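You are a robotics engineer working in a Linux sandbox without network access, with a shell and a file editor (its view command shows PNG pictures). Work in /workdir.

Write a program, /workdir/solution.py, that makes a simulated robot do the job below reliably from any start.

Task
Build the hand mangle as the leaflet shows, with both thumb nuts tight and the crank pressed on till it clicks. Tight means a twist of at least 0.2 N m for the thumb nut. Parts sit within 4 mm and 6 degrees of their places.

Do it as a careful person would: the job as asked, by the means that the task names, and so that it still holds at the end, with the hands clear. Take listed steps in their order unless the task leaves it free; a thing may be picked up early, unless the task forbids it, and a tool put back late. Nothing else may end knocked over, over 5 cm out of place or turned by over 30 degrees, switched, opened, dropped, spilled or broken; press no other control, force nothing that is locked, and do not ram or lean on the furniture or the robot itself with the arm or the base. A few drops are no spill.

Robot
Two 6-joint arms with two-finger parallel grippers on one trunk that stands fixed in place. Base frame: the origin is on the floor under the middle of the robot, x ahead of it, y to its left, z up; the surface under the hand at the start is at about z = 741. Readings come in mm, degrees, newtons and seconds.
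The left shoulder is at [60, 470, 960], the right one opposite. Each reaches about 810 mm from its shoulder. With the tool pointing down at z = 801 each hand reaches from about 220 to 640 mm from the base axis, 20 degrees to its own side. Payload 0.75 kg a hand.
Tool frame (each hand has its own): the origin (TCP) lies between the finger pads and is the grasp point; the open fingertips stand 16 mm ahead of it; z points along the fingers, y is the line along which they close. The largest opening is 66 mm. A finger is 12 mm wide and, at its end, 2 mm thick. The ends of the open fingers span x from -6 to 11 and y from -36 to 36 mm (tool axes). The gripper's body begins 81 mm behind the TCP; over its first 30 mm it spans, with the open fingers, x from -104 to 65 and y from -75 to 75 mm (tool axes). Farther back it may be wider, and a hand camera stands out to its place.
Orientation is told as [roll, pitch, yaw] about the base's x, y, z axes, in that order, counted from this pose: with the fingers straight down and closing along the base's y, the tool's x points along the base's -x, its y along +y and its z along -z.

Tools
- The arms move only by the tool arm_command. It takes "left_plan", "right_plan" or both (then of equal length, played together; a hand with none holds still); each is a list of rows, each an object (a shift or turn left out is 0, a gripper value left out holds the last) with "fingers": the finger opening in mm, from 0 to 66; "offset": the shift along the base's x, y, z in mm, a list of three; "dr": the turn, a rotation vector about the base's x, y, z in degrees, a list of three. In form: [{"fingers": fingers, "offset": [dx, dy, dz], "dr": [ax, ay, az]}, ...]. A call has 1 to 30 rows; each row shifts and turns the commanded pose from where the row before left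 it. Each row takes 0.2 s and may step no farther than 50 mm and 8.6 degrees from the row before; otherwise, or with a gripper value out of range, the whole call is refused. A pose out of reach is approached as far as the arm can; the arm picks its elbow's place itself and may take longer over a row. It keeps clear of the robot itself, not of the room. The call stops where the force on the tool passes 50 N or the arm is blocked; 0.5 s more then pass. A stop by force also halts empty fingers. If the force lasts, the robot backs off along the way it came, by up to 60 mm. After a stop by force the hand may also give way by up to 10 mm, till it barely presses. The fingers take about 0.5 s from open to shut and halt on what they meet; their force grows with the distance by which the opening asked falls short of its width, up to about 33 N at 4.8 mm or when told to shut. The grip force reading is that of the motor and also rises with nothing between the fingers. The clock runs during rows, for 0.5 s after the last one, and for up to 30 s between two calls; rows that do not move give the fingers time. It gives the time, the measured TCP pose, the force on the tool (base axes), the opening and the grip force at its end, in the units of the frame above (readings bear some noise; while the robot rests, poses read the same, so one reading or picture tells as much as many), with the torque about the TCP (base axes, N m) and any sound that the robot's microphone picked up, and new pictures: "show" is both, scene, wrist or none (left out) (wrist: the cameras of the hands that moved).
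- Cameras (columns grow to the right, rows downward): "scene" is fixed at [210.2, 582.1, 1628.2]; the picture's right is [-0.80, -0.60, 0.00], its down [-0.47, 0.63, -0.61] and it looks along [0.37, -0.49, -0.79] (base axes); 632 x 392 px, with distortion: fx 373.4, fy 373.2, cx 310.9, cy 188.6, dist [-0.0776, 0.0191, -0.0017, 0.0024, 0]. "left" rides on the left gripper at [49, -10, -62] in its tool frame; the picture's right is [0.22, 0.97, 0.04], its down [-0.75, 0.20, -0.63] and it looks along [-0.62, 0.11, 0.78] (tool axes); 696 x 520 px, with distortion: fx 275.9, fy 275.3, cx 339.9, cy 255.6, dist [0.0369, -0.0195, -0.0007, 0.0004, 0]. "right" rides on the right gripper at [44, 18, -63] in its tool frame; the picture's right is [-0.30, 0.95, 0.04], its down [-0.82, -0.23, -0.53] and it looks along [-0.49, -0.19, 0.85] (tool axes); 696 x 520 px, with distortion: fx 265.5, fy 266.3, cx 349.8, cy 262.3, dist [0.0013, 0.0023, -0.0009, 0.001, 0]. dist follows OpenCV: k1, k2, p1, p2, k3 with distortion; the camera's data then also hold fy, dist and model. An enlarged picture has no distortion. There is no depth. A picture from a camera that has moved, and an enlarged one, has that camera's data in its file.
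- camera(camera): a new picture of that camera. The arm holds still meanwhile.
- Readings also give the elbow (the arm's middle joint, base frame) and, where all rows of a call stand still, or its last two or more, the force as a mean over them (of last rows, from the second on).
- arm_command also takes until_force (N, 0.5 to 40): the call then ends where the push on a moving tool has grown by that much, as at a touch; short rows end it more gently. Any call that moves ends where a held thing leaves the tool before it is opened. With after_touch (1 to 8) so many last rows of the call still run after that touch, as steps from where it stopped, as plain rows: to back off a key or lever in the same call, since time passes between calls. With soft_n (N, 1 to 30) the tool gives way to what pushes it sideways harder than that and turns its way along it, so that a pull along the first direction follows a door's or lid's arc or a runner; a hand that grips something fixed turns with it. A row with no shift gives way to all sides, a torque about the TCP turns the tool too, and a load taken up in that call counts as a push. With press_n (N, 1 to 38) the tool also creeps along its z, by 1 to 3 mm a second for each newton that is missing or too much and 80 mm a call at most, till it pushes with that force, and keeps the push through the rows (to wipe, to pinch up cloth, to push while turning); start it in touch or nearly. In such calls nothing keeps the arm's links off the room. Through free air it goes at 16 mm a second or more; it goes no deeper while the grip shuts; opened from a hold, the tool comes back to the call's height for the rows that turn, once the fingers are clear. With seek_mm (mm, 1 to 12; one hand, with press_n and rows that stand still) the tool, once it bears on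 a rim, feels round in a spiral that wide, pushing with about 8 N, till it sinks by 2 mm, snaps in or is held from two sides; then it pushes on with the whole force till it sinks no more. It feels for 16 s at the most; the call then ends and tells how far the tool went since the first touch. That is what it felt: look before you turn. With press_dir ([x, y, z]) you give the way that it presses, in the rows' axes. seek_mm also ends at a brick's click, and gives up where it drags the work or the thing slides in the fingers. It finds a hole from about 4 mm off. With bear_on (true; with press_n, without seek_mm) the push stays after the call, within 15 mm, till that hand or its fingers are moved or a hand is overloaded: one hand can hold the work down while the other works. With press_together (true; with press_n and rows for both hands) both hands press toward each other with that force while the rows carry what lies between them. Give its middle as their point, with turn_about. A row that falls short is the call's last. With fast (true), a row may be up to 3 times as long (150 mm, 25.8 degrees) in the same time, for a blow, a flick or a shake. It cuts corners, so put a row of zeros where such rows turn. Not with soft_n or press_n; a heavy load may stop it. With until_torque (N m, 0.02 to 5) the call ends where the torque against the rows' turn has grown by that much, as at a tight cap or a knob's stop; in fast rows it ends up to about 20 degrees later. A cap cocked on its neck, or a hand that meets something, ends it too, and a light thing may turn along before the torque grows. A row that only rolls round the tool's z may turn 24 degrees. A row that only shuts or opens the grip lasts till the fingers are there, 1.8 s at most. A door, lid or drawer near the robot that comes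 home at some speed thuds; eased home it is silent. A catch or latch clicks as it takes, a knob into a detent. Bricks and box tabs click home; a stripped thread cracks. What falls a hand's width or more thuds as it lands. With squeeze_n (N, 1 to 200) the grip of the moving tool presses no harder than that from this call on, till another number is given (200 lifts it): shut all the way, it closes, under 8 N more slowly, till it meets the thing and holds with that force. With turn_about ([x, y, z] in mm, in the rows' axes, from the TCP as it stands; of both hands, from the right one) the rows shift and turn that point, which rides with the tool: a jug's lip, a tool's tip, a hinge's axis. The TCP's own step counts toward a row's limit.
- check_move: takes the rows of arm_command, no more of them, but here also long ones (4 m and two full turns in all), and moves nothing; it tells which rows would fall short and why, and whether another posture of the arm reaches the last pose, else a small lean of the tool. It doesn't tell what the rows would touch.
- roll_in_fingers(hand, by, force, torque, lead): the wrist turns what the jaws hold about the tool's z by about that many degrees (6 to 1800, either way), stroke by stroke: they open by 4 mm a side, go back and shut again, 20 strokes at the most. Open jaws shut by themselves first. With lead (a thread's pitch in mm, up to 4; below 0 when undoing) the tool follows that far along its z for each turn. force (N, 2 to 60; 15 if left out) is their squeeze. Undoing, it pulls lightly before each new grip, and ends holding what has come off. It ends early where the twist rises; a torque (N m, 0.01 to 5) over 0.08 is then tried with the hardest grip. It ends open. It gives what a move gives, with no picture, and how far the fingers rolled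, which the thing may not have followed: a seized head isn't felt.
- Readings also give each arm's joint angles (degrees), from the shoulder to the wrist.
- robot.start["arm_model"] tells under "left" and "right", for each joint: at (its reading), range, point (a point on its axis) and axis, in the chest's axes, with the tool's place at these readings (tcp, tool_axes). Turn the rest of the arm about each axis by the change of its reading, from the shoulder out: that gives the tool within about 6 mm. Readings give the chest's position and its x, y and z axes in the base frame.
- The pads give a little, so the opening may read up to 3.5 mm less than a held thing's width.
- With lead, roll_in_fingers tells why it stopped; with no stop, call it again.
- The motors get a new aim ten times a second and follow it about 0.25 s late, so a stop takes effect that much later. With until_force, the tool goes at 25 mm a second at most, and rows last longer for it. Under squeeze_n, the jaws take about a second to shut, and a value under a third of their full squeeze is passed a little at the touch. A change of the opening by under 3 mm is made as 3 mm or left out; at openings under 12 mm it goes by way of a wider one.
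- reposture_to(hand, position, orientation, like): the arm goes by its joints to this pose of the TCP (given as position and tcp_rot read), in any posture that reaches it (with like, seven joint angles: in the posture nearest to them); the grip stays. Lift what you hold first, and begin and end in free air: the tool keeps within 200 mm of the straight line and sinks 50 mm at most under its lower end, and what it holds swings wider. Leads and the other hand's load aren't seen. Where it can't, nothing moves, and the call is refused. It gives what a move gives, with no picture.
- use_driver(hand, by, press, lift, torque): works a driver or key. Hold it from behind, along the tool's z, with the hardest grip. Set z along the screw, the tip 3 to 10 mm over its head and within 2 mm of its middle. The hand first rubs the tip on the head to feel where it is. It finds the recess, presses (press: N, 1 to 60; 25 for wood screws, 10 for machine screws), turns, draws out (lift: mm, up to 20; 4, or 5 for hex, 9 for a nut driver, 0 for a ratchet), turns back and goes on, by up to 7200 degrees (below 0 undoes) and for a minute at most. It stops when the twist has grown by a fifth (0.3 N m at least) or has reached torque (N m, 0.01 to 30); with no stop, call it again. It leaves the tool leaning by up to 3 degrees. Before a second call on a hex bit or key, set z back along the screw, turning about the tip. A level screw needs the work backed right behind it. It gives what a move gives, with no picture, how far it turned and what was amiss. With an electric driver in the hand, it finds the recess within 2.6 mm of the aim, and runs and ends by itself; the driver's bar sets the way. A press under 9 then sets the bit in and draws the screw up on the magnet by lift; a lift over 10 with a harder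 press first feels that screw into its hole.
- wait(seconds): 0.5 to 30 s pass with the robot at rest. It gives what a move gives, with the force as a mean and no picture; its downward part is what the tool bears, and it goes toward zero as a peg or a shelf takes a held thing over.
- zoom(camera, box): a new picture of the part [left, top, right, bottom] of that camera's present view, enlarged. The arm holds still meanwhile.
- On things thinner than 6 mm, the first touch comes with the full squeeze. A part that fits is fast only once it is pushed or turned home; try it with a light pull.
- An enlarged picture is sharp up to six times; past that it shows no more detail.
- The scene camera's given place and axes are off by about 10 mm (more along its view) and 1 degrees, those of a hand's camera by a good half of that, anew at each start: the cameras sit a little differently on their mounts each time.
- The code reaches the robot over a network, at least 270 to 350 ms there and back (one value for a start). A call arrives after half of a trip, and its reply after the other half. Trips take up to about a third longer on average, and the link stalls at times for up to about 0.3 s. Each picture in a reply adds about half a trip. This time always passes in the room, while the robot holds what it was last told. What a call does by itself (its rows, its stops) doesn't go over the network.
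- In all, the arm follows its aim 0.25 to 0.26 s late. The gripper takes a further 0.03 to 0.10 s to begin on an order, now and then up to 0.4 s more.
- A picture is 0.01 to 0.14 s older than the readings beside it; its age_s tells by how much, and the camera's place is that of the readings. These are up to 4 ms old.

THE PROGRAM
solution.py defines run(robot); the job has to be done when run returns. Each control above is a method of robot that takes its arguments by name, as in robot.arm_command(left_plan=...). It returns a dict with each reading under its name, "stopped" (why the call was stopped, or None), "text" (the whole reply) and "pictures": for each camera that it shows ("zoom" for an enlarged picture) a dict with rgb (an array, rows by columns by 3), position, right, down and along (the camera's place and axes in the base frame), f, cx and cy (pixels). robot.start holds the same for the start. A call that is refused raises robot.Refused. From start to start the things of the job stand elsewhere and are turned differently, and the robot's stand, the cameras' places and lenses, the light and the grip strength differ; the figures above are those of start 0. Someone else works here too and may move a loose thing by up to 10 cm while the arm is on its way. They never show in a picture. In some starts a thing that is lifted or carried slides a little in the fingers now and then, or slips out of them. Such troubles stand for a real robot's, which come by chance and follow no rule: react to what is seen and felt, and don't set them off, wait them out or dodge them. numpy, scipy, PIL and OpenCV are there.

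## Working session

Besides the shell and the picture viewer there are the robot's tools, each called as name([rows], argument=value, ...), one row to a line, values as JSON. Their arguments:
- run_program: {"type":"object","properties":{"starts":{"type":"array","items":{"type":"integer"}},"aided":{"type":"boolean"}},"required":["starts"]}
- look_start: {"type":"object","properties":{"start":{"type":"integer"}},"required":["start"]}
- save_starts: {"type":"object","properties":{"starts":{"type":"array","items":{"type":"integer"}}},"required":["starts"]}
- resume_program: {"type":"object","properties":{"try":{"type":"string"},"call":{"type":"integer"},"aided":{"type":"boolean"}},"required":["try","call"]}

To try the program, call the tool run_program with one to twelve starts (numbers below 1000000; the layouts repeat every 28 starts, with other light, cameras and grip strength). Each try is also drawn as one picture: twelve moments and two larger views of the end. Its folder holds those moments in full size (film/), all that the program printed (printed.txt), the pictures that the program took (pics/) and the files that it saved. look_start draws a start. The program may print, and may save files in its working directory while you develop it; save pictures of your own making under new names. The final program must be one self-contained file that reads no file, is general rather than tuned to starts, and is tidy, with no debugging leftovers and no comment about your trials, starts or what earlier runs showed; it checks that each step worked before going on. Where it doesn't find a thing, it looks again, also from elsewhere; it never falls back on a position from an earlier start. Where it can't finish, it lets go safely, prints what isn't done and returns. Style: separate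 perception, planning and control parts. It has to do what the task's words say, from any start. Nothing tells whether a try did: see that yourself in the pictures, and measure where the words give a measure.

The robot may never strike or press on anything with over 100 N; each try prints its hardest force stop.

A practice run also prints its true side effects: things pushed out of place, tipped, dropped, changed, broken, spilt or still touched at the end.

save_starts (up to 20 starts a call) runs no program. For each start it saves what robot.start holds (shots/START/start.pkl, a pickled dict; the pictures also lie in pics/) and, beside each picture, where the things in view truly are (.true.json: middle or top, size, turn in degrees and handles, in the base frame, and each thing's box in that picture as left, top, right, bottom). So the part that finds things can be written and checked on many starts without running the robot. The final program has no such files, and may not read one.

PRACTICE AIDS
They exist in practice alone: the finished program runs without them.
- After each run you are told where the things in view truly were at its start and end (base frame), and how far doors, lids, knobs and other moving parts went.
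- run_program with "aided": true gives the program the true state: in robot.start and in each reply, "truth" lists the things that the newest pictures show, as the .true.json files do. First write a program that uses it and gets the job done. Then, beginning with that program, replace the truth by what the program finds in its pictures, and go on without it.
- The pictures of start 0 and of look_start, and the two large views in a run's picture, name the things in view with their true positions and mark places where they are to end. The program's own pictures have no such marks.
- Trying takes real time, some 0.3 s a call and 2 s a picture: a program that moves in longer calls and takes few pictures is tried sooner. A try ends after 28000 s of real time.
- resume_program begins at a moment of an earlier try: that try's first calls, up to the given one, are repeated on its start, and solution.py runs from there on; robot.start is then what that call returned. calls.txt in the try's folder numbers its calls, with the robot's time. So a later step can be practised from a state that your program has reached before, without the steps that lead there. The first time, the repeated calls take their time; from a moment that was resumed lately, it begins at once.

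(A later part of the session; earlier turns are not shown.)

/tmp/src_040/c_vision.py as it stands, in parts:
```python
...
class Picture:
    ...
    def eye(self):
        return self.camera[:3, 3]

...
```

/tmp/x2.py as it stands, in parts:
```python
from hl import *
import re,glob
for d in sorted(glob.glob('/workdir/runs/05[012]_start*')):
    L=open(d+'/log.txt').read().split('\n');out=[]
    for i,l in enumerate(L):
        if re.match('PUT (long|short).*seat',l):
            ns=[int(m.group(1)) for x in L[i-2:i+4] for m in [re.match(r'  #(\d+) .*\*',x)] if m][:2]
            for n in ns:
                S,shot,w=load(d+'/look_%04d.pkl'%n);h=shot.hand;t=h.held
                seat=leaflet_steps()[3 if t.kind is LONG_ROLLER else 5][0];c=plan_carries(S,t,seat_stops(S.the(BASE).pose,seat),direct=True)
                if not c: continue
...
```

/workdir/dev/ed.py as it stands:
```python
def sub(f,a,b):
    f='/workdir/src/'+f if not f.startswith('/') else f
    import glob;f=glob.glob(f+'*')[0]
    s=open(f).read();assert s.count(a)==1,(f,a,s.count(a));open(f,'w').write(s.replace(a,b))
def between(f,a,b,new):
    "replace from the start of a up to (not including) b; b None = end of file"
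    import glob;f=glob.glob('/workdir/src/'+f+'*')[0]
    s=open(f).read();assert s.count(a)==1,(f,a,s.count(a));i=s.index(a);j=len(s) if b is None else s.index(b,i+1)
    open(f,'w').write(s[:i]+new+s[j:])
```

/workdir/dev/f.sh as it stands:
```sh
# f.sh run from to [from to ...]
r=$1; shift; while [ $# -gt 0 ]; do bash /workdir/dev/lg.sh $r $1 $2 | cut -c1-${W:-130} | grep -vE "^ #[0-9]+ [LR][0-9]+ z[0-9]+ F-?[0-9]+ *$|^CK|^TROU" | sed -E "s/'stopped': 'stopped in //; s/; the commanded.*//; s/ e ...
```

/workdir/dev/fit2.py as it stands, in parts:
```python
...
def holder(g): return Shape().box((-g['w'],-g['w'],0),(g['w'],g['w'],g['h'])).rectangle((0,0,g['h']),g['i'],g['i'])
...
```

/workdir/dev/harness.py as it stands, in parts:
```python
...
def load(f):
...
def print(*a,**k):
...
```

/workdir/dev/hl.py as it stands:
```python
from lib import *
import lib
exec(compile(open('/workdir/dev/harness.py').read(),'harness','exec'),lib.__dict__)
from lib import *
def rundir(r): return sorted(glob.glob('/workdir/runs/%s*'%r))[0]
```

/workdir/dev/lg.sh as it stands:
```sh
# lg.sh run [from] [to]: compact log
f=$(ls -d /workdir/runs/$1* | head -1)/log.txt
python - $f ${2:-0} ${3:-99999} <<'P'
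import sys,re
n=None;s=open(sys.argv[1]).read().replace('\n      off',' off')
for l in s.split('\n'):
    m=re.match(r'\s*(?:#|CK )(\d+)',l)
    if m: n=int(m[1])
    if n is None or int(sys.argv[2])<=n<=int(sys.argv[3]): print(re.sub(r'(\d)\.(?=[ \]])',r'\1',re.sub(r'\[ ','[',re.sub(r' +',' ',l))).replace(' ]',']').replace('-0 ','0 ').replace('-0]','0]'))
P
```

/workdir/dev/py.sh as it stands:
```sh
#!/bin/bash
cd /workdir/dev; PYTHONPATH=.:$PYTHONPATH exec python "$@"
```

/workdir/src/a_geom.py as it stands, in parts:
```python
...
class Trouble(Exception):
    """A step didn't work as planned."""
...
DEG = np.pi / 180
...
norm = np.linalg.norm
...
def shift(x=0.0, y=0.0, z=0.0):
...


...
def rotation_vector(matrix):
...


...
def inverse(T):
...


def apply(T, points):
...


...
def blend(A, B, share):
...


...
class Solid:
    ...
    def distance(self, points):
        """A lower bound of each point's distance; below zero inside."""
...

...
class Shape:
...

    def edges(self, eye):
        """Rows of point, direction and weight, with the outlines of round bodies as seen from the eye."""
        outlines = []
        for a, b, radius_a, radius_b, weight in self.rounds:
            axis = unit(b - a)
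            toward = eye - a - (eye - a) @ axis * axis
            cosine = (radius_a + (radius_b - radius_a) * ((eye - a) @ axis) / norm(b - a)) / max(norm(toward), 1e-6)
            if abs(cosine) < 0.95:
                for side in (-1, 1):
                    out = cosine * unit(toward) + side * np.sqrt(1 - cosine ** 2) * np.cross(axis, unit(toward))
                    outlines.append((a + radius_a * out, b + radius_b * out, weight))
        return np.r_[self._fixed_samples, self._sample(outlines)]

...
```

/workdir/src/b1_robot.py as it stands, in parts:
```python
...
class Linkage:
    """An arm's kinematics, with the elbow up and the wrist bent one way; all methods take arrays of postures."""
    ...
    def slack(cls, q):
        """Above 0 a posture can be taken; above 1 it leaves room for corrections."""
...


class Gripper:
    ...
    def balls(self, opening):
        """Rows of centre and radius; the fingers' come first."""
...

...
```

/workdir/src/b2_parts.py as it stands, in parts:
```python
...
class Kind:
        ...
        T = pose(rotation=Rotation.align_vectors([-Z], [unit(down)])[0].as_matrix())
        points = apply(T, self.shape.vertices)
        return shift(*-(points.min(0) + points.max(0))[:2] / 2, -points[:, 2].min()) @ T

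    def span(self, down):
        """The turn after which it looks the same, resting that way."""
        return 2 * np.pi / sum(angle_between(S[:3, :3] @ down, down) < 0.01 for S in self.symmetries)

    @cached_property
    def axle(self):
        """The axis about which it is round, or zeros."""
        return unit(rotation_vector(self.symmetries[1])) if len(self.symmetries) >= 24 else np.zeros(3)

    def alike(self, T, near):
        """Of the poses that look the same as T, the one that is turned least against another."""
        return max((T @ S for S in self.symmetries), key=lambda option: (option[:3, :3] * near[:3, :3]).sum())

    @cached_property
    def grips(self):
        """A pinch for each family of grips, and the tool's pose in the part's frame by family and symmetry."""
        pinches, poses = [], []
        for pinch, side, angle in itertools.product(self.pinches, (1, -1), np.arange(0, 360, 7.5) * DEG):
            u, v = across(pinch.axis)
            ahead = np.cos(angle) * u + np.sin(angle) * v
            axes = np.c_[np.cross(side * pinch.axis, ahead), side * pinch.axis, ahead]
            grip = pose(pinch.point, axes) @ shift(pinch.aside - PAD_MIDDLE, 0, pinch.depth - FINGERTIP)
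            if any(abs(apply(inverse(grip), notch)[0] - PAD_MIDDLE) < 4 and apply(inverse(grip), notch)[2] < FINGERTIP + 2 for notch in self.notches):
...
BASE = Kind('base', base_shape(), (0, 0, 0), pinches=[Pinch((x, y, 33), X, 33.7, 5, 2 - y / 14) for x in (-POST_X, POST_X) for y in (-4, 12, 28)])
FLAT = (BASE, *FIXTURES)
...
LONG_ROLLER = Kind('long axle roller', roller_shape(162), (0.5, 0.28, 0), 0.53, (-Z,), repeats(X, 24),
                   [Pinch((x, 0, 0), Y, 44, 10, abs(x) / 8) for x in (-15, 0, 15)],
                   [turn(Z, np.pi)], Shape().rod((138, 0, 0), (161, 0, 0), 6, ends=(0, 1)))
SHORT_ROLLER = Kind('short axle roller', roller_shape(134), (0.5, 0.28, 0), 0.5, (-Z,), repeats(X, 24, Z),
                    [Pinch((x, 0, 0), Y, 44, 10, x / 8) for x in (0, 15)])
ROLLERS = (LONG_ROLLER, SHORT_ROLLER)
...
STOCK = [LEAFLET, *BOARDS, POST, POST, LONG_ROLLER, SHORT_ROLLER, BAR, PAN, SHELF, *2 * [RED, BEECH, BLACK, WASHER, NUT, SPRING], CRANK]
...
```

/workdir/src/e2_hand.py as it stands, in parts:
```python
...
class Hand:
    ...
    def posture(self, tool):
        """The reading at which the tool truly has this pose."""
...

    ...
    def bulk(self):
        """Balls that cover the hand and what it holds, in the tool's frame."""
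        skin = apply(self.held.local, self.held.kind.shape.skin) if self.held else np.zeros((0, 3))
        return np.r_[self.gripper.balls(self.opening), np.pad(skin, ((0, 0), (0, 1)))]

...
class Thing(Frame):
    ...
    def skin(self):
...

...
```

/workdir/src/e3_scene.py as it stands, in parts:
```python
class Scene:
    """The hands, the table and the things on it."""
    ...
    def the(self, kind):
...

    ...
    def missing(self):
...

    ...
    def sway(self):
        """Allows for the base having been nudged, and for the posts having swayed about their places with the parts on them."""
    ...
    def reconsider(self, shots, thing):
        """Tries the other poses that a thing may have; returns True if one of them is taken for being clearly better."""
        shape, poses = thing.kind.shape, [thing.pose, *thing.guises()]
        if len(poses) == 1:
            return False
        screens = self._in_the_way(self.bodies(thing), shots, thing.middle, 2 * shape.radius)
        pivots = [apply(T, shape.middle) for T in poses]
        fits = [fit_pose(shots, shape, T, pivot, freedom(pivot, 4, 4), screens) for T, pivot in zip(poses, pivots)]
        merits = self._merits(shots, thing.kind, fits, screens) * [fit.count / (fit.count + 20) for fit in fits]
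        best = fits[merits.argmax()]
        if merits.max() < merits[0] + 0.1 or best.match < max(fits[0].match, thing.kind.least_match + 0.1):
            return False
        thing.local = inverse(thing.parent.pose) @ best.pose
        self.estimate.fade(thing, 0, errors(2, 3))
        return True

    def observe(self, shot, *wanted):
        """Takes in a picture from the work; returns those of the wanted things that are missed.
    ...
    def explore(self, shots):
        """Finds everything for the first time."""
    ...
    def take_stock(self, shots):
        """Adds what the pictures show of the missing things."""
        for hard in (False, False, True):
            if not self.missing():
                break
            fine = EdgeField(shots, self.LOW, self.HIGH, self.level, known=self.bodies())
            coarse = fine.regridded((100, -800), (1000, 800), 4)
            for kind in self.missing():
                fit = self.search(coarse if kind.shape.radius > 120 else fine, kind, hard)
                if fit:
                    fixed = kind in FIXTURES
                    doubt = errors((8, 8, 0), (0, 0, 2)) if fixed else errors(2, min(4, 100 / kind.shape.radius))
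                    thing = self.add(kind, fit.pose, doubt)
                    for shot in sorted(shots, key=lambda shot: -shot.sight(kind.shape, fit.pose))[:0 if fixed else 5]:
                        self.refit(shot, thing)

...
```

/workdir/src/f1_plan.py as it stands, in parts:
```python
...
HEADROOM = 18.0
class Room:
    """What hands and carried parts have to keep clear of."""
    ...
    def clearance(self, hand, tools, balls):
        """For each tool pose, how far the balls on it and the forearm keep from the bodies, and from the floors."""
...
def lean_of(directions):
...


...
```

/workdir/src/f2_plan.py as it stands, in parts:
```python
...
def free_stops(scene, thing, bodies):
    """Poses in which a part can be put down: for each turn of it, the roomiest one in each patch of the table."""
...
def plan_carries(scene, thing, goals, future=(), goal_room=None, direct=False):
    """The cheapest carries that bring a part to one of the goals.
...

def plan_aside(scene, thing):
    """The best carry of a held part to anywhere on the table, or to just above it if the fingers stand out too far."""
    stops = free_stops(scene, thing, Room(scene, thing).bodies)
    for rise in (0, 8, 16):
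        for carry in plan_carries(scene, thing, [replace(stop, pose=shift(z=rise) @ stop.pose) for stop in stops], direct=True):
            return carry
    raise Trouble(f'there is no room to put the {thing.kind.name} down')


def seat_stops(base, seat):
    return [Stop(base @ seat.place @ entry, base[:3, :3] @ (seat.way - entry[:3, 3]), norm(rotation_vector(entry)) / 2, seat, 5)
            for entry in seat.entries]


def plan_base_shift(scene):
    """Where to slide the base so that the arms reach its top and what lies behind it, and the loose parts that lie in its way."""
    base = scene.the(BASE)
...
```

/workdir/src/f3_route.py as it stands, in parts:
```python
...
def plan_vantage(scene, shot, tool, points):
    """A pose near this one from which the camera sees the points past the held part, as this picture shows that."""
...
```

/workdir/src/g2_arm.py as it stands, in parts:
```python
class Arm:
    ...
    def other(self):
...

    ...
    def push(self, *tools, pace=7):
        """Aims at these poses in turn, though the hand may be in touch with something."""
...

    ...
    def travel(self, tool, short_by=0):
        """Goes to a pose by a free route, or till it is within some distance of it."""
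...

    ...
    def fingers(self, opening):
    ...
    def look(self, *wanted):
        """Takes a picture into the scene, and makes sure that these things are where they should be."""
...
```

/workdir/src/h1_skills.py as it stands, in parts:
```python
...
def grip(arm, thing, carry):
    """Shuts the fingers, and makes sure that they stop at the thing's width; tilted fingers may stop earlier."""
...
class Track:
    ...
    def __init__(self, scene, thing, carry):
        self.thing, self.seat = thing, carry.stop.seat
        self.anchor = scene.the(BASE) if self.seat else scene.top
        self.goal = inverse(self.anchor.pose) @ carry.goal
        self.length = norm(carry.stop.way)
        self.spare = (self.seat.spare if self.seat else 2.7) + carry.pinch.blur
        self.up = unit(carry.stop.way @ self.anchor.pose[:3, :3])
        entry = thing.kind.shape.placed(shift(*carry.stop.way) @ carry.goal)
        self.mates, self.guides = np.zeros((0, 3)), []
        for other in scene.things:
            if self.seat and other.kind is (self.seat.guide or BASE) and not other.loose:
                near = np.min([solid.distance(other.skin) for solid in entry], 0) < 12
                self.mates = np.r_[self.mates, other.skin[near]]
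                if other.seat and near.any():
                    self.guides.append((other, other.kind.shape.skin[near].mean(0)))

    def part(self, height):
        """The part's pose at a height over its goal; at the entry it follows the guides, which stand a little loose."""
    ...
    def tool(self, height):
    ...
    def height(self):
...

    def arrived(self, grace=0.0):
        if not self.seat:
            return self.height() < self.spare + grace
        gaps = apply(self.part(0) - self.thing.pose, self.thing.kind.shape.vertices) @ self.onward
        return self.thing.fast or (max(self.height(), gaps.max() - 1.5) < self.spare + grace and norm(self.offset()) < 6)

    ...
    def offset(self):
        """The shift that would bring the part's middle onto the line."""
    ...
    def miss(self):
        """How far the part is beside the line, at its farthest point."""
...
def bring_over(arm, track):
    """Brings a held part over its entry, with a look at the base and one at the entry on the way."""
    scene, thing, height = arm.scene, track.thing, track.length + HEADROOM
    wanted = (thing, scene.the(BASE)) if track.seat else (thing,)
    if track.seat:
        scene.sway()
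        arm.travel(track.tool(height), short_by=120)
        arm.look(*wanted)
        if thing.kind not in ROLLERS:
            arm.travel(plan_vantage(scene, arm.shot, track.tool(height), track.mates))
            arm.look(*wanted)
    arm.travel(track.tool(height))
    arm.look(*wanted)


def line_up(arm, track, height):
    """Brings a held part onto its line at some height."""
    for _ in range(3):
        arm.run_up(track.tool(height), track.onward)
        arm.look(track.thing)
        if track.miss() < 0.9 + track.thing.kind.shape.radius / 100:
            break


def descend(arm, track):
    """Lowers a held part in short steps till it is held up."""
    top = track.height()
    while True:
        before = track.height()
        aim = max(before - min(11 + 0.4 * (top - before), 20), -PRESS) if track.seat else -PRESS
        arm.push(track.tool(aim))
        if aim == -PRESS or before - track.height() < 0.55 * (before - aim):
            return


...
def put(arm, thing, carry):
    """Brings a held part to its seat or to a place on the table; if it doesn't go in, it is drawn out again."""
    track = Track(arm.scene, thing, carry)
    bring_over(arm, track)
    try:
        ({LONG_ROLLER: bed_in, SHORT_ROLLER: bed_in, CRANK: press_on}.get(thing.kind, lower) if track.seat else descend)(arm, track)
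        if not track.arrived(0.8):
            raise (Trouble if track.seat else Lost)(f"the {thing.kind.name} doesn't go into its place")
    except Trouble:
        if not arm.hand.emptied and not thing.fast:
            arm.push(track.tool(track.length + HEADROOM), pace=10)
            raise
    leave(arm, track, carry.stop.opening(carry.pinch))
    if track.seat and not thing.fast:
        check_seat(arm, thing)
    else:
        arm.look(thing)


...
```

```bash
cd /workdir/dev; cat ../src/g2_arm.py; cat > /tmp/e.py <<'E'
from ed import *
sub('a_geom','''    def edges(self, eye):''','''    @cached_property
    def surface(self):
        """The skin, and points all over its faces."""
        points = [self.skin]
        for solid in self.solids:
            grid = np.array(list(itertools.product(*(np.linspace(low, high, int((high - low) / 12) + 2) for low, high in zip(*solid.box)))))
            points.append(grid[np.abs(solid.distance(grid)) < 0.5])
        points = np.concatenate(points)
        return points[np.unique(np.rint(points / 9), axis=0, return_index=True)[1]]

    def edges(self, eye):''')
sub('e2_hand','''        skin = apply(self.held.local, self.held.kind.shape.skin) if self.held else np.zeros((0, 3))
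        return np.r_[self.gripper.balls(self.opening), np.pad(skin, ((0, 0), (0, 1)))]''','''        load = apply(self.held.local, self.held.kind.shape.surface) if self.held else np.zeros((0, 3))
        return np.r_[self.gripper.balls(self.opening), np.pad(load, ((0, 0), (0, 1)))]''')
sub('b2','''6, ends=(0, 1)))
SHORT''','''6, ends=(0, 1)), least_match=0.43)
SHORT''')
sub('b2','''x / 8) for x in (0, 15)])''','''x / 8) for x in (0, 15)], least_match=0.43)''')
sub('e3','''        best = fits[merits.argmax()]
        return (best, merits.max()) if best.match - off_colour > least else (None, 0.0)''','''        best = fits[merits.argmax()]
        unmarked = kind is LONG_ROLLER and merits.max() < best.match - off_colour + 0.08
        return (None, 0.0) if unmarked or best.match - off_colour < least else (best, merits.max())''')
sub('e3','''        """Adds what the pictures show of the missing things."""''','''        """Adds what the pictures show of the missing things; the short roller is the one that isn't the long one."""''')
sub('e3','''            for kind in self.missing():
                fit =''','''            for kind in self.missing():
                if kind is SHORT_ROLLER and LONG_ROLLER in self.missing():
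                    continue
                fit =''')
sub('h1','''        self.thing, self.seat = thing, carry.stop.seat
''','''        self.scene, self.thing, self.seat = scene, thing, carry.stop.seat
''')
sub('h1','''                    self.guides.append((other, other.kind.shape.skin[near].mean(0)))
''','''                    self.guides.append((other, other.kind.shape.skin[near].mean(0)))
        self.grip, self.least_margin = inverse(thing.local), min(self.margin(), 0) - 2
''')
sub('h1','''    def arrived(self, grace=0.0):''','''    def margin(self):
        """How far the hand keeps from things along the line, and the arm from its limits."""
        hand, tools = self.thing.holder, np.array([self.tool(height) for height in np.linspace(0, self.length + HEADROOM, 4)])
        gaps = Room(self.scene, self.thing).clearance(hand, tools, hand.gripper.balls(hand.opening))
        return min(np.min(gaps), 10 * Linkage.slack(hand.posture(tools)).min() - 2)

    def watch(self, arm, *others):
        """Looks at the part, and makes sure that it can still be brought home as it sits in the fingers."""
        arm.look(self.thing, *others)
        slip = self.thing.local @ self.grip
        if (norm(slip[:3, 3]) > 8 or norm(rotation_vector(slip)) > 8 * DEG) and self.margin() < self.least_margin:
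            raise Trouble(f'the {self.thing.kind.name} has moved in the fingers')

    def arrived(self, grace=0.0):''')
sub('h1','''    wanted = (thing, scene.the(BASE)) if track.seat else (thing,)
    if track.seat:
        scene.sway()
        arm.travel(track.tool(height), short_by=120)
        arm.look(*wanted)
        if thing.kind not in ROLLERS:
            arm.travel(plan_vantage(scene, arm.shot, track.tool(height), track.mates))
            arm.look(*wanted)
    arm.travel(track.tool(height))
    arm.look(*wanted)''','''    site = [scene.the(BASE)] if track.seat else []
    if track.seat:
        scene.sway()
        arm.travel(track.tool(height), short_by=120)
        track.watch(arm, *site)
        if thing.kind not in ROLLERS:
            arm.travel(plan_vantage(scene, arm.shot, track.tool(height), track.mates))
            track.watch(arm, *site)
    arm.travel(track.tool(height))
    track.watch(arm, *site)''')
sub('h1','''        arm.look(track.thing)
        if track.miss()''','''        track.watch(arm)
        if track.miss()''')
sub('h1','''pace=9)
        arm.look(track.thing)
        if track.arrived() or''','''pace=9)
        track.watch(arm)
        if track.arrived() or''')
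sub('h1','''            descend(arm, track)
            arm.look(track.thing)''','''            descend(arm, track)
            track.watch(arm)''')
sub('h1','''        if (norm(slip[:3, 3]) > 8 or norm(rotation_vector(slip)) > 8 * DEG) and self.margin() < self.least_margin:''','''        if max(norm(slip[:3, 3]), norm(rotation_vector(slip)) / DEG) > 8 and not self.arrived() and self.margin() < self.least_margin:''')
sub('h1','''            arm.push(track.tool(track.length + HEADROOM), pace=10)
''','''            way = track.offset() - (track.length + HEADROOM - track.height()) * track.onward
            arm.push(shift(*way) @ arm.hand.tool.pose, pace=10)
''')
between('f2','def plan_aside','def seat_stops','''def plan_aside(scene, thing):
    """The best carry of a held part to anywhere on the table, or to just above it if the fingers stand out too far.

    If need be, a part that has swung in the fingers comes down aslant, so that the table turns it back.
    """
    stops, swing = free_stops(scene, thing, Room(scene, thing).bodies), thing.holder.grip @ thing.local
    for rise, share in ((0, 0), (8, 0), (4, 0.3), (6, 0.6), (16, 0), (8, 1)):
        slant = blend(np.eye(4), swing, share)
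        dip = norm(apply(slant - np.eye(4), thing.kind.shape.vertices), axis=1).max()
        goals = [replace(stop, pose=shift(z=rise) @ stop.pose @ slant, way=stop.way + dip * Z) for stop in stops]
        for carry in plan_carries(scene, thing, goals, direct=True):
            return carry
    raise Trouble(f'there is no room to put the {thing.kind.name} down')


''')
E
./py.sh /tmp/e.py
```

```text
class Arm:
    """Moves one hand, and keeps the scene told of it."""

    ROWS = 30

    def __init__(self, robot, scene, hand, pair):
        self.robot, self.scene, self.hand, self.pair = robot, scene, hand, pair
        self.reading = hand.joints.reading
        self.servo = Servo(hand.linkage, self.reading)
        self.home = leaning(280, np.sign(hand.linkage.shoulder[1]) * 500, 1100, 0, 0)
        self.reply = self.shot = None
        self.clicked = self.shut = False

    @property
    def other(self):
        return next(arm for arm in self.pair if arm is not self)

    def take_in(self, reply):
        hand = self.hand
        self.reply, self.reading = reply, hand.linkage.joints(tool_reading(reply, hand.name))
        hand.opening = reply[hand.name + '_gripper_width']
        hand.follow(self.reading)
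        if reply['stopped']:
            self.servo.restart(self.reading)

    def command(self, plans, **until):
        """Plays plans; returns True if they were ended early, which is a trouble unless a condition for it is given."""
        try:
            reply = self.robot.arm_command(**plans, **until)
        except self.robot.Refused as refusal:
            for arm in self.pair:
                arm.servo.restart(arm.reading)
            raise Trouble(f'a move is refused: {refusal}') from refusal
        for arm in self.pair:
            arm.take_in(reply)
        self.clicked |= any(sound in str(reply.get('heard')) for sound in ('snap', 'click'))
        if reply['stopped'] and (not until or 'limit' in reply['stopped']):
            raise Lost(reply['stopped'])
        if self.hand.emptied:
            raise Lost(f'the {self.hand.held.kind.name} has slipped out of the fingers')
        return bool(reply['stopped'])

    def send(self, rows, **until):
        return any(self.command({self.hand.name + '_plan': rows[first:first + self.ROWS]}, **until) for first in range(0, len(rows), self.ROWS))

    @property
    def aim(self):
        """The pose in which the tool would rest in free air."""
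        return self.hand.tool_at(self.servo.aim)

    def line(self, tools, pace):
        """Postures that lead straight from pose to pose, by about pace mm each, as far as the arm reaches."""
        path = [self.aim]
        for tool in tools:
            start = path[-1]
            twist = twist_between(start, tool, start[:3, 3])
            count = int(max(norm(twist[:3]), 150 * norm(twist[3:])) / pace) + 1
            path += [blend(start, tool, (step + 1) / count) for step in range(count)]
        postures = self.hand.posture(np.array(path))
        slack = Linkage.slack(postures)
        for first in np.flatnonzero(slack < min(slack[0] - 0.1, -0.1))[:1]:
            postures[first:] = postures[first - 1]
        return postures[1:]

    def about_tool(self, moves):
        """The postures for poses given against the aim; a mere roll leaves all joints but the last at rest."""
        linkage, offsets = self.hand.linkage, self.hand.joints.offsets
        return linkage.joints(linkage.tool(self.servo.aim + offsets) @ moves) - offsets

    def follow(self, postures):
        """Goes through these postures; with a load too heavy for the shoulder to lift, the hand tilts a little instead."""
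        linkage, q, postures = self.hand.linkage, self.servo.aim, np.array(postures)
        if linkage.burden(q, self.servo.mass) > 0.95:
            axes, _, tool = linkage.chain(q)
            tilt = np.linalg.solve(linkage.jacobian(q, tool[:3, 3]), np.r_[0, 0, 0, axes[1]])
            lowest = np.maximum.accumulate(np.maximum(postures[:, 1], q[1]))
            postures += np.outer(lowest - postures[:, 1], tilt / tilt[1])
        self.send(self.servo.rows(postures))

    def push(self, *tools, pace=7):
        """Aims at these poses in turn, though the hand may be in touch with something."""
        self.follow(self.line(tools, pace))

    def glide(self, *tools, pace=15):
        """Goes straight through free air."""
        self.push(*tools, pace=pace)
        self.servo.learn(self.reading)

    def run_up(self, tool, onward):
        """Comes to a pose with each joint already moving as it will onward, so that its play is taken up."""
        *postures, last = self.line([shift(*-4 * onward) @ tool], 8)
        end = self.hand.posture(tool)
        back = last - 0.35 * DEG * np.sign(end - last)
        self.follow([*postures, back, *np.linspace(back, end, 4)])
        self.servo.learn(self.reading)

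    def travel(self, tool, short_by=0):
        """Goes to a pose by a free route, or till it is within some distance of it."""
        route = plan_route(self.scene, self.hand, self.servo.aim, self.hand.posture(tool))
        far = np.flatnonzero(norm((self.hand.tool_at(route) - tool)[:, :3, 3], axis=1) >= short_by)
        if len(far):
            self.send(self.servo.rows(route[:far[-1] + 1]))
            self.servo.learn(self.reading)

    def park(self):
        if norm((self.hand.tool.pose - self.home)[:3, 3]) > 30:
            self.travel(self.home)

    def relax(self):
        """Stops pressing on whatever the hand touches."""
        self.send(self.servo.rows([self.reading]))

    def press(self, tool, point, way, force):
        """Presses one way with a point of the tool, harder and harder, up to a force or a click.

        Each soft joint is aimed as far beyond the tool's pose as its share of the load asks, so that the tool doesn't twist.
        """
        q = self.hand.posture(tool)
        give = Servo.GIVE * (way @ self.hand.linkage.jacobian(q, point)[:3]) / 1000
        for load in np.arange(4, force, 3):
            if self.clicked or -way @ self.reply[self.hand.name + '_ft_force'] > force:
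                break
            self.follow(np.linspace(self.servo.aim, q + load * give, 5)[1:])

    def fingers(self, opening):
        self.shut, self.clicked = not opening, False
        if abs(opening - self.hand.opening) > 2:
            self.send([{'fingers': opening}])

    def snap(self):
        name = self.hand.name
        self.shot = Shot(self.hand, self.robot.camera(camera=name)['pictures'][name])
        self.reading = self.shot.reading
        self.hand.follow(self.reading)
        return self.shot

    def look(self, *wanted):
        """Takes a picture into the scene, and makes sure that these things are where they should be."""
        for thing in self.scene.observe(self.snap(), *wanted):
            raise Lost(f"the {self.hand.name} camera doesn't show the {thing.kind.name} in its place")
```

```bash
cd /workdir/dev; cat > /tmp/x.py <<'E'
from hl import *
print({k.name:(len(k.shape.skin),len(k.shape.surface)) for k in set(STOCK) if k not in FLAT})
for f in ('053_start42/look_0134.pkl','052_start16/look_0234.pkl'):
    S,shot,w=load('/workdir/runs/'+f);S.observe(shot,*w)
    h=[h for h in S.hands.values() if h.held][0];t=h.held
    t0=time.time()
    try:
        c=plan_aside(S,t);T=c.goal@c.grip
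        print(t.kind.name,'swing',rotation_vector(h.grip@t.local)/DEG,'goal',c.goal[:3,3],'lean',lean_of(T[:3,2])/DEG,'way',c.stop.way,'low',apply(c.goal,t.kind.shape.vertices)[:,2].min()-S.level,time.time()-t0)
    except Trouble as e: print(e,time.time()-t0)
E
./py.sh /tmp/x.py
cat > /tmp/y.py <<'E'
from hl import *
lib.log=lambda *a:None
rec=[]
old=Scene.search
def t(self,field,kind,hard,*a,**k):
    f=old(self,field,kind,hard,*a,**k)
    rec.append((kind.name,hard,f.match if f else 0))
    return f
Scene.search=t
for f in sorted(glob.glob('/workdir/runs/*/survey_003*.pkl'))[int(sys.argv[1])::2]:
    S,shots,*_=load(f);del rec[:]
    try: S.explore(shots)
    except Exception as e: print(f,repr(e));continue
    print(f.split('/')[-2],[k.name for k in S.missing()],' '.join('%s%s%d'%(n.split()[0 if 'bear' in n or 'roll' in n else -1][:5],'!' if h else ':',100*m) for n,h,m in rec if (m<.56 or h) and 'board' not in n and 'leaf' not in n),flush=True)
E
(./py.sh /tmp/y.py 0 > /tmp/a0 2>&1 &  ./py.sh /tmp/y.py 1 > /tmp/a1 2>&1; wait); sort /tmp/a0 /tmp/a1
```

```text
{'square post': (92, 149), 'drip pan': (88, 172), 'feed shelf': (108, 218), 'beech bearing': (82, 146), 'red bearing': (96, 174), 'short axle roller': (172, 178), 'pressure spring': (32, 36), 'washer': (9, 9), 'top bar': (172, 292), 'black bearing': (78, 120), 'thumb nut': (34, 34), 'long axle roller': (184, 190), 'crank': (57, 63)}
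  #0 base 72/210 | pan* 80/559 
drip pan swing [  0.  -58.4   0.3] goal [661.8 114.2 756.7] lean 48.34560892916716 way [ 0.   0.  37.9] low -14.403031421319156 1.1510214805603027
  #0 base 78/607 | pan* 92/227 
drip pan swing [5.2 2.8 0.3] goal [496.  168.  757.9] lean 5.899353157308608 way [ 0.  0. 12.] low 14.167138795272876 0.6872999668121338
041_start0 [] crank:0 crank:0 crank!57
041_start1 [] 
041_start13 [] 
041_start3 [] beech:0 beech:0 beech!55
041_start4 [] 
041_start5 [] 
041_start7 [] short:51
042_start3 [] beech:0 beech:0 beech!61
042_start4 [] 
042_start6 [] long:55
042_start8 [] long:54 sprin:0 crank:0 sprin:0 sprin!57
051_start10 [] post:0 beech:0 sprin:0 sprin:0 sprin!58
051_start11 ['crank'] crank:0 crank:0 crank!0
051_start12 [] 
051_start9 [] red:0 red:0 red:0 red:0 red!80 red!85
052_start14 [] long:50 short:54 red:0 sprin:0 red:0 sprin:0 red!73 sprin!61
052_start15 [] long:52 red:0 crank:0 crank:0 crank!60
052_start16 [] long:48 short:48 sprin:0 sprin:0 sprin!60
052_start17 [] long:55 red:0
053_start18 [] 
053_start19 [] 
053_start42 [] long:55
053_start44 [] post:0 long:46 crank:0 crank:0 crank!58
```

```bash
cd /workdir/dev; cat x2.py mk.py; python mk.py x2.py; df -h /workdir | tail -1; du -sh ../runs
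```

```text
Spy.most=10
def script(job):
    job.build();job.stand_clear()
"mk.py script.py [checkpoint]: builds a practice solution.py"
import sys,glob
src='\n\n'.join(open(f).read() for f in sorted(glob.glob('/workdir/src/*.py')))
ck=glob.glob('/workdir/runs/%s*/ck_%04d.pkl'%(sys.argv[2],int(sys.argv[3])))[0] if len(sys.argv)>2 else None
s=src+'\n'+open('/workdir/dev/harness.py').read()+'\n'+open(sys.argv[1]).read()+'\ndef run(robot): harness(robot,script,%r)\n'%ck
compile(s,'s','exec');open('/workdir/solution.py','w').write(s)
/dev/vda        252G  8.5G   73G  11% /
6.8G	../runs
```

run_program(starts=[70,72,28,29,30,31], aided=true)

```text
start 70: the program ran to its end; ended at 2240 s after 1105 calls; force stops 0; side effects: none; picture: runs/054_start70/film.png
truly, at the start (base frame, mm): mangle base middle [566.0, 18.0, 798.0], turned -107.0 degrees; drip pan middle [679.0, 225.0, 766.0], turned 172.0 degrees; feed shelf middle [439.0, 192.0, 760.0], turned 118.0 degrees; top bar middle [598.0, 301.0, 763.0], turned 170.0 degrees; long axle roller middle [649.0, 453.0, 778.0], turned 75.0 degrees; short axle roller middle [627.0, 381.0, 778.0], turned 75.0 degrees; square post middle [578.0, -189.0, 853.0], turned 91.0 degrees; beech bearing middle [447.0, -485.0, 766.0], turned 113.0 degrees; red bearing middle [500.0, -271.0, 778.0], turned 105.0 degrees; black bearing middle [295.0, -471.0, 761.0], turned 84.0 degrees; pressure spring middle [419.0, -298.0, 770.0], turned -167.0 degrees; thick washer middle [374.0, -282.0, 766.0], turned -85.0 degrees; square post middle [588.0, -262.0, 853.0], turned -4.0 degrees; beech bearing middle [210.0, -395.0, 766.0], turned -15.0 degrees; red bearing middle [343.0, -124.0, 778.0], turned 158.0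 degrees; black bearing middle [451.0, -233.0, 767.0], turned -87.0 degrees
truly, at the end (base frame, mm): mangle base middle [461.0, 55.0, 798.0], turned -106.0 degrees; drip pan middle [466.0, 52.0, 772.0], turned 74.0 degrees; feed shelf middle [412.0, 68.0, 841.0], turned -106.0 degrees; top bar middle [493.0, 46.0, 930.0], turned 74.0 degrees; long axle roller middle [463.0, 42.0, 827.0], turned -15.0 degrees; short axle roller middle [466.0, 54.0, 872.0], turned -15.0 degrees; beech bearing middle [448.0, -63.0, 811.0], turned -106.0 degrees; red bearing middle [448.0, -63.0, 850.0], turned -106.0 degrees; black bearing middle [448.0, -63.0, 884.0], turned -106.0 degrees; pressure spring middle [462.0, -67.0, 909.0], turned -92.0 degrees; beech bearing middle [511.0, 163.0, 811.0], turned -110.0 degrees; red bearing middle [511.0, 163.0, 850.0], turned -110.0 degrees; black bearing middle [511.0, 163.0, 884.0], turned -110.0 degrees; pressure spring middle [525.0, 158.0, 909.0], turned -33.0 degrees; thumb nut middle [524.0, 159.0, 950.0], turned 4.0 degrees; thumb nut middle [462.0, -67.0, 950.0], turned 18.0 degrees
T 591 the pressure spring has moved in the fingers put>lower>line_up>watch
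[]
calls 1105 time 2239.7 cpu 291 MB 426

start 72: the program ran to its end; ended at 1113 s after 531 calls; force stops 1, the hardest at 50 N; side effects: none; picture: runs/054_start72/film.png
truly, at the start (base frame, mm): mangle base middle [544.0, -99.0, 793.0], turned -110.0 degrees; drip pan middle [596.0, 104.0, 760.0], turned -29.0 degrees; feed shelf middle [418.0, 111.0, 756.0], turned -114.0 degrees; top bar middle [552.0, 197.0, 757.0], turned 151.0 degrees; long axle roller middle [597.0, 336.0, 772.0], turned 68.0 degrees; short axle roller middle [567.0, 267.0, 772.0], turned 68.0 degrees; square post middle [580.0, -340.0, 848.0], turned 78.0 degrees; beech bearing middle [261.0, -273.0, 761.0], turned 174.0 degrees; red bearing middle [401.0, -323.0, 773.0], turned 31.0 degrees; black bearing middle [376.0, -177.0, 756.0], turned 13.0 degrees; pressure spring middle [398.0, -415.0, 764.0], turned -130.0 degrees; thick washer middle [353.0, -424.0, 760.0], turned -92.0 degrees; square post middle [569.0, -379.0, 848.0], turned 165.0 degrees; beech bearing middle [480.0, -364.0, 767.0], turned 165.0 degrees; red bearing middle [413.0, -97.0, 767.0], turned 17.0 degrees; black bearing middle [330.0, -41.0, 756.0], turned -83.0 degrees
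truly, at the end (base frame, mm): mangle base middle [387.0, -28.0, 793.0], turned -110.0 degrees; drip pan middle [392.0, -31.0, 766.0], turned -109.0 degrees; feed shelf middle [428.0, -619.0, 752.0], turned 179.0 degrees; top bar middle [552.0, 197.0, 757.0], turned 151.0 degrees; long axle roller middle [597.0, 336.0, 772.0], turned 68.0 degrees; short axle roller middle [567.0, 267.0, 772.0], turned 68.0 degrees; square post middle [458.0, 71.0, 854.0], turned 160.0 degrees; beech bearing middle [261.0, -273.0, 761.0], turned 174.0 degrees; red bearing middle [402.0, -336.0, 773.0], turned 36.0 degrees; black bearing middle [304.0, -590.0, 756.0], turned -2.0 degrees; pressure spring middle [408.0, -427.0, 764.0], turned -124.0 degrees; thick washer middle [363.0, -441.0, 760.0], turned -86.0 degrees; square post middle [489.0, -355.0, 785.0], turned -137.0 degrees; beech bearing middle [468.0, -369.0, 767.0], turned 178.0 degrees; red bearing middle [554.0, 435.0, 767.0], turned 60.0 degrees; black bearing middle [674.0, 409.0, 756.0], turned -150.0 degrees
T 59 stopped in row 1 (left hand): the force on the tool passed its limit at 50 N (the readings make_room>lay_out>pick>grip>fingers
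T 230 the square post sticks pick
T 326 no hand can bring the square post to its place clear_way
T 361 no hand can bring the square post to its place clear_way
T 395 no hand can bring the square post to its place clear_way
T 429 no hand can bring the square post to its place clear_way
T 463 no hand can bring the square post to its place clear_way
T 497 no hand can bring the square post to its place clear_way
T 531 no hand can bring the square post to its place clear_way
["a square post isn't in its place", "a beech bearing isn't in its place", "a beech bearing isn't in its place"]
calls 531 time 1113.2 cpu 191 MB 350

start 28: the program ran to its end; ended at 1925 s after 987 calls; force stops 0; side effects: none; picture: runs/054_start28/film.png
truly, at the start (base frame, mm): mangle base middle [527.0, -15.0, 790.0], turned -92.0 degrees; drip pan middle [584.0, 199.0, 757.0], turned 171.0 degrees; feed shelf middle [369.0, 180.0, 754.0], turned -90.0 degrees; top bar middle [519.0, 277.0, 754.0], turned 171.0 degrees; long axle roller middle [535.0, 425.0, 769.0], turned 81.0 degrees; short axle roller middle [521.0, 352.0, 769.0], turned 81.0 degrees; square post middle [570.0, -244.0, 845.0], turned -164.0 degrees; beech bearing middle [633.0, -38.0, 758.0], turned -167.0 degrees; red bearing middle [515.0, -298.0, 770.0], turned -92.0 degrees; black bearing middle [499.0, -362.0, 759.0], turned -118.0 degrees; pressure spring middle [474.0, -404.0, 761.0], turned 17.0 degrees; thick washer middle [379.0, -339.0, 757.0], turned 88.0 degrees; square post middle [589.0, -294.0, 845.0], turned 3.0 degrees; beech bearing middle [580.0, -515.0, 758.0], turned -135.0 degrees; red bearing middle [408.0, -46.0, 764.0], turned 11.0 degrees; black bearing middle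 [323.0, -13.0, 753.0], turned -53.0 degrees
truly, at the end (base frame, mm): mangle base middle [453.0, 13.0, 790.0], turned -90.0 degrees; drip pan middle [460.0, 14.0, 763.0], turned 90.0 degrees; feed shelf middle [404.0, 14.0, 833.0], turned 90.0 degrees; top bar middle [486.0, 13.0, 922.0], turned 90.0 degrees; long axle roller middle [457.0, -1.0, 819.0], turned 0.0 degrees; short axle roller middle [458.0, 14.0, 863.0], turned 180.0 degrees; beech bearing middle [472.0, 131.0, 803.0], turned -92.0 degrees; red bearing middle [472.0, -104.0, 842.0], turned -90.0 degrees; black bearing middle [472.0, -104.0, 875.0], turned -91.0 degrees; pressure spring middle [486.0, -104.0, 901.0], turned -140.0 degrees; beech bearing middle [471.0, -104.0, 803.0], turned -90.0 degrees; red bearing middle [472.0, 131.0, 842.0], turned -92.0 degrees; black bearing middle [472.0, 131.0, 875.0], turned -91.0 degrees; pressure spring middle [486.0, 130.0, 901.0], turned 55.0 degrees; thumb nut middle [486.0, 131.0, 941.0], turned 7.0 degrees; thumb nut middle [486.0, -104.0, 941.0], turned 125.0 degrees
T 401 the left camera doesn't show the black bearing in its place pick>reach_for>close_in>look
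[]
calls 987 time 1924.6 cpu 222 MB 341

start 29: the program ran to its end; ended at 2369 s after 1201 calls; force stops 0; side effects: none; picture: runs/054_start29/film.png
truly, at the start (base frame, mm): mangle base middle [594.0, 32.0, 784.0], turned -111.0 degrees; drip pan middle [681.0, 244.0, 751.0], turned -177.0 degrees; feed shelf middle [457.0, 185.0, 748.0], turned -105.0 degrees; top bar middle [605.0, 312.0, 748.0], turned -175.0 degrees; long axle roller middle [577.0, 380.0, 763.0], turned -87.0 degrees; short axle roller middle [587.0, 456.0, 763.0], turned -87.0 degrees; square post middle [673.0, -230.0, 839.0], turned 86.0 degrees; beech bearing middle [473.0, 57.0, 752.0], turned -148.0 degrees; red bearing middle [577.0, -299.0, 763.0], turned -169.0 degrees; black bearing middle [635.0, -522.0, 747.0], turned 159.0 degrees; pressure spring middle [516.0, -309.0, 755.0], turned -6.0 degrees; thick washer middle [445.0, -313.0, 751.0], turned 67.0 degrees; square post middle [659.0, -294.0, 839.0], turned 69.0 degrees; beech bearing middle [699.0, -401.0, 755.0], turned 86.0 degrees; red bearing middle [604.0, -192.0, 763.0], turned -122.0 degrees; black bearing middle [438.0, -35.0, 747.0], turned 120.0 degrees
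truly, at the end (base frame, mm): mangle base middle [466.0, 33.0, 784.0], turned -99.0 degrees; drip pan middle [470.0, 33.0, 757.0], turned 81.0 degrees; feed shelf middle [416.0, 41.0, 827.0], turned 81.0 degrees; top bar middle [498.0, 28.0, 916.0], turned 81.0 degrees; long axle roller middle [468.0, 17.0, 813.0], turned -9.0 degrees; short axle roller middle [472.0, 32.0, 857.0], turned 171.0 degrees; beech bearing middle [503.0, 146.0, 797.0], turned -102.0 degrees; red bearing middle [503.0, 146.0, 835.0], turned -102.0 degrees; black bearing middle [466.0, -86.0, 869.0], turned -99.0 degrees; pressure spring middle [480.0, -87.0, 895.0], turned 109.0 degrees; beech bearing middle [467.0, -86.0, 797.0], turned -99.0 degrees; red bearing middle [467.0, -86.0, 835.0], turned -99.0 degrees; black bearing middle [503.0, 146.0, 869.0], turned -102.0 degrees; thumb nut middle [517.0, 144.0, 935.0], turned 134.0 degrees; thumb nut middle [481.0, -88.0, 935.0], turned -155.0 degrees; mangle crank middle [441.0, -147.0, 786.0], turned 169.0 degrees
T 170 the square post sticks pick
T 662 the top bar has moved in the fingers put>lower>watch
T 1095 the crank doesn't click on put>press_on
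[]
calls 1201 time 2368.7 cpu 313 MB 351

start 30: the program ran to its end; ended at 950 s after 452 calls; force stops 0; side effects: none; picture: runs/054_start30/film.png
truly, at the start (base frame, mm): mangle base middle [539.0, -49.0, 789.0], turned -99.0 degrees; drip pan middle [596.0, 171.0, 757.0], turned 175.0 degrees; feed shelf middle [367.0, 31.0, 748.0], turned 154.0 degrees; top bar middle [512.0, 233.0, 754.0], turned 176.0 degrees; long axle roller middle [529.0, 393.0, 769.0], turned 85.0 degrees; short axle roller middle [521.0, 318.0, 769.0], turned 85.0 degrees; square post middle [552.0, -264.0, 844.0], turned 88.0 degrees; beech bearing middle [681.0, -395.0, 757.0], turned -162.0 degrees; red bearing middle [463.0, -319.0, 769.0], turned 58.0 degrees; black bearing middle [469.0, -234.0, 758.0], turned 104.0 degrees; pressure spring middle [360.0, -325.0, 761.0], turned 144.0 degrees; thick washer middle [366.0, -383.0, 757.0], turned -93.0 degrees; square post middle [548.0, -315.0, 844.0], turned 79.0 degrees; beech bearing middle [418.0, -577.0, 757.0], turned 28.0 degrees; red bearing middle [328.0, -127.0, 763.0], turned 148.0 degrees; black bearing middle [398.0, -110.0, 752.0], turned -167.0 degrees
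truly, at the end (base frame, mm): mangle base middle [414.0, -11.0, 789.0], turned -94.0 degrees; drip pan middle [418.0, -12.0, 763.0], turned 86.0 degrees; feed shelf middle [610.0, 495.0, 748.0], turned 165.0 degrees; top bar middle [512.0, 233.0, 754.0], turned 176.0 degrees; long axle roller middle [529.0, 393.0, 769.0], turned 85.0 degrees; short axle roller middle [521.0, 318.0, 769.0], turned 85.0 degrees; square post middle [455.0, 103.0, 850.0], turned 174.0 degrees; beech bearing middle [796.0, -398.0, 757.0], turned -162.0 degrees; red bearing middle [463.0, -319.0, 769.0], turned 58.0 degrees; black bearing middle [470.0, -234.0, 758.0], turned 104.0 degrees; pressure spring middle [360.0, -325.0, 761.0], turned 144.0 degrees; thick washer middle [366.0, -383.0, 757.0], turned -93.0 degrees; square post middle [438.0, -130.0, 850.0], turned 176.0 degrees; beech bearing middle [418.0, -577.0, 757.0], turned 28.0 degrees; red bearing middle [364.0, 510.0, 763.0], turned -1.0 degrees; black bearing middle [500.0, 493.0, 752.0], turned -1.0 degrees
T 199 the right camera doesn't show the beech bearing in its place pick>reach_for>close_in>look
T 252 the fingers close to 17 mm on the beech bearing pick>grip
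T 304 the fingers close to 0 mm on the beech bearing pick>grip
T 346 no hand can bring the beech bearing to its place clear_way
T 382 no hand can bring the beech bearing to its place clear_way
T 417 no hand can bring the beech bearing to its place clear_way
T 452 no hand can bring the beech bearing to its place clear_way
["a beech bearing isn't in its place", "a beech bearing isn't in its place", "a long axle roller isn't in its place"]
calls 452 time 949.6 cpu 128 MB 337

start 31: the program ran to its end; ended at 2014 s after 1035 calls; force stops 0; side effects: none; picture: runs/054_start31/film.png
truly, at the start (base frame, mm): mangle base middle [547.0, -62.0, 782.0], turned -91.0 degrees; drip pan middle [351.0, 16.0, 744.0], turned -46.0 degrees; feed shelf middle [364.0, 205.0, 747.0], turned 171.0 degrees; top bar middle [431.0, 256.0, 747.0], turned 170.0 degrees; long axle roller middle [450.0, 328.0, 762.0], turned 89.0 degrees; short axle roller middle [453.0, 403.0, 762.0], turned 89.0 degrees; square post middle [645.0, -261.0, 837.0], turned -92.0 degrees; beech bearing middle [720.0, -464.0, 754.0], turned 112.0 degrees; red bearing middle [580.0, -315.0, 762.0], turned 78.0 degrees; black bearing middle [419.0, -138.0, 745.0], turned 7.0 degrees; pressure spring middle [518.0, -392.0, 754.0], turned 43.0 degrees; thick washer middle [456.0, -414.0, 750.0], turned -82.0 degrees; square post middle [652.0, -326.0, 837.0], turned -75.0 degrees; beech bearing middle [331.0, -329.0, 750.0], turned -166.0 degrees; red bearing middle [351.0, -126.0, 756.0], turned 177.0 degrees; black bearing middle [474.0, -337.0, 751.0], turned -143.0 degrees
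truly, at the end (base frame, mm): mangle base middle [433.0, -15.0, 782.0], turned -94.0 degrees; drip pan middle [440.0, -14.0, 756.0], turned -94.0 degrees; feed shelf middle [383.0, -12.0, 825.0], turned 86.0 degrees; top bar middle [467.0, -16.0, 914.0], turned -93.0 degrees; long axle roller middle [437.0, -28.0, 811.0], turned 177.0 degrees; short axle roller middle [439.0, -15.0, 856.0], turned -3.0 degrees; beech bearing middle [445.0, -132.0, 795.0], turned -94.0 degrees; red bearing middle [445.0, -133.0, 834.0], turned -94.0 degrees; black bearing middle [459.0, 102.0, 868.0], turned -96.0 degrees; pressure spring middle [460.0, -134.0, 893.0], turned 96.0 degrees; thick washer middle [473.0, 101.0, 923.0], turned 130.0 degrees; square post middle [459.0, -133.0, 844.0], turned -94.0 degrees; beech bearing middle [459.0, 102.0, 795.0], turned -96.0 degrees; red bearing middle [459.0, 102.0, 834.0], turned -96.0 degrees; black bearing middle [446.0, -133.0, 868.0], turned -94.0 degrees; pressure spring middle [473.0, 101.0, 893.0], turned 25.0 degrees
T 288 the beech bearing has moved in the fingers put>lower>watch
T 320 the beech bearing has moved in the fingers put>lower>watch
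[]
calls 1035 time 2013.6 cpu 225 MB 357
```

```bash
cd /workdir/dev; W=150 bash f.sh 054_start72 50 60 205 330 | head -150
```

```text
 #50 L1 z789 F-5 w44.2 
 #51 L6 z840 F-4 off -2.4,-2.8,-0.9
 #52 red 91/413 d3.5,0.4 | long 65/313
PICK black left pinch (0, -14, 13) skew [0 0] lean 7/7 from [346.6 -33.9 742.2] to [676.1 413 742.6] table t126
 #55 black 81/320 d0.7,0.6
 #56 L4 z801 F2 off -0.7,0.4,1.0
 #57 black 83/430
 #58 L5 z770 F3 off 0.3,-1.2,-0.1
 #59 L1 z770 F-1 w36.4 {row 1 (left hand): the force on the tool passed its limit at 50 N (the readings are from after the stop
 #60 L1 z770 F0 w50.0 

 #205 base 71/303 | pan* 64/576
 miss 0.7 h 2.9 0.1,0.6,-0.0
 #206 L2 z782 F4 off 0.3,-0.8,2.3
 #207 L1 z782 F6 off 0.3,-1.0,3.1
 #208 base 80/263 | pan* 64>69/578
 arrived True h -0.6 [0.4 0.3 -0.6 -0.2 0.3 0]
 arrived True h -0.6 [0.4 0.3 -0.6 -0.2 0.3 0]
 #210 L1 z783 F1 w61.2 
 #211 L6 z845 F-4 off 0.2,-1.6,1.6
 #212 base 72/435 | pan 87/576 d1.6,0.4
 seated [0.6 -0.6 -1.2 -0.1 0.4 0.2]
PICK post right pinch (0, 0, 100) skew [0 0] lean 29/29 from [590.3 -330.5 748.9] to [459.1 77.6 754.9] seat t458
 #214 R1 z1103 F2 w27.9 
 #216 post 79>80/339 d2.9,3.0 | post 59/250 d0.2,3.2
 #217 R4 z893 F3 off -1.2,-1.0,-0.2
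 #218 post 74>77/473 d1.0,2.2 | post 63/291
 #219 R5 z866 F2 off -0.2,0.7,-1.6
 #220 R1 z865 F5 w14.6 
 #221 R2 z868 F-12 off -1.5,-0.5,-9.5 r1.1
 #222 R1 z872 F-5 off -1.5,-0.5,-7.7 r1.4
 #223 R1 z882 F-9 off 0.4,0.4,-2.2 r2.0
 #224 R2 z886 F-11 off 0.7,1.3,-7.0 r2.0
 #225 R1 z891 F-11 off 0.8,1.7,-7.6 r2.0
 #226 R1 z897 F-8 off 0.9,2.4,-5.9 r2.0
 #227 R1 z900 F-12 off -1.1,2.2,-9.2 r2.0
 #228 R1 z901 F-8 off -2.5,2.4,-10.9 r2.1
 #229 R1 z907 F-7 off -2.0,3.1,-6.2 r1.9
 #230 R7 z869 F9 off -0.7,4.7,4.5
 #231 R1 z866 F3 w27.2 
 #232 R6 z916 F-2 off -0.8,-0.1,-3.1
PICK post right pinch (0, 0, 130) skew [20 0] lean 37/37 from [590.3 -330.5 748.9] to [459.2 77.6 755.1] seat t484
 #233 R1 z917 F-2 w40.5 
 #236 post 83/214 d4.5,7.0 | post 14/272
 #237 R1 z952 F-1 off -0.7,0.9,-1.7
PICK post right pinch (0, 0, 160) skew [0 0] lean 37/37 from [588.8 -326.3 749] to [459.2 77.6 755.1] seat t497
 #238 R1 z952 F0 w28.2 
 #240 post 90/172 | post 10/179
 #241 R3 z937 F0 off -1.1,2.9,1.1
 #242 post 85/179 | post 25/110
 #243 R5 z911 F1 off 1.4,-1.2,-1.2
 #244 R1 z912 F1 w13.3 
 #245 R3 z922 F-6 off 0.5,-0.2,-1.9
 #246 R2 z936 F-6 off 0.5,-1.3,1.6
 #247 R2 z948 F-5 off 1.1,-2.1,1.0
 #248 R2 z961 F-6 off 0.9,-2.1,0.4
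 #249 post* 88/118
PUT post right pinch (0, 0, 160) skew [0 0] lean 37/37 from [589 -326.3 799.2] to [459.2 77.6 755.1] seat t511
 #252 base 78/579 | post* 73/119 d2.1,1.9
 #254 base 80/289 | post* 90/117
 #256 base 77>81/97 d1.1,0.1 | post* 83/115
 #257 R6 z946 F-2 offR 0.2,-0.4,0.0
 #258 base 77/89 | post* 87/117
 miss 0.8 h 4.6 -0.4,0.7,0.0
 #259 R2 z941 F2 off 1.0,0.0,5.9
 #260 base 85/91 | post* 90/118
 arrived False h 31.8 [-0.7 0.7 31.8 -0.2 0.3 0.3]
 #261 R14 z939 F-2 off -0.2,-0.4,1.0
 #262 base 82/99 | post* 84/117
 arrived False h 29.1 [0.1 -0.3 29.1 -0.1 0.2 0.1]
 #263 R2 z927 F3 off -0.2,0.1,-0.7
 #264 R3 z912 F2 off -0.2,0.0,0.3
 #265 R1 z910 F9 off 0.9,0.7,3.7
 #266 base 80/94 | post* 86/114 d0.9,0.9
 arrived True h 0.6 [-1.4 0.2 0.6 -0.4 -0.1 0.1]
 arrived True h 0.6 [-1.4 0.2 0.6 -0.4 -0.1 0.1]
 #268 R1 z918 F-2 w19.0 
 #269 R6 z961 F0 off 0.6,0.5,-2.7
 #270 base 75/303 | post 86/147 d0.9,0.5
 seated [0.4 -1 -0.1 -0.1 -0.1 -0.4]
 #272 R1 z1098 F3 w66.0 
 #292 L1 z1101 F-2 w66.0 
SURVEY gone [('beech', array([487.6, -357.5, 764.6])), ('washer', array([347.9, -484.5, 759.1]))] new [('beech', array([475 , -362.9, 763.9]), 0), ('w
SURVEY gone [('beech', array([475.1, -362.9, 764])), ('washer', array([363.9, -500.8, 758.8])), ('post', array([576.6, -371 , 846.9]))] new [('washer'
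```

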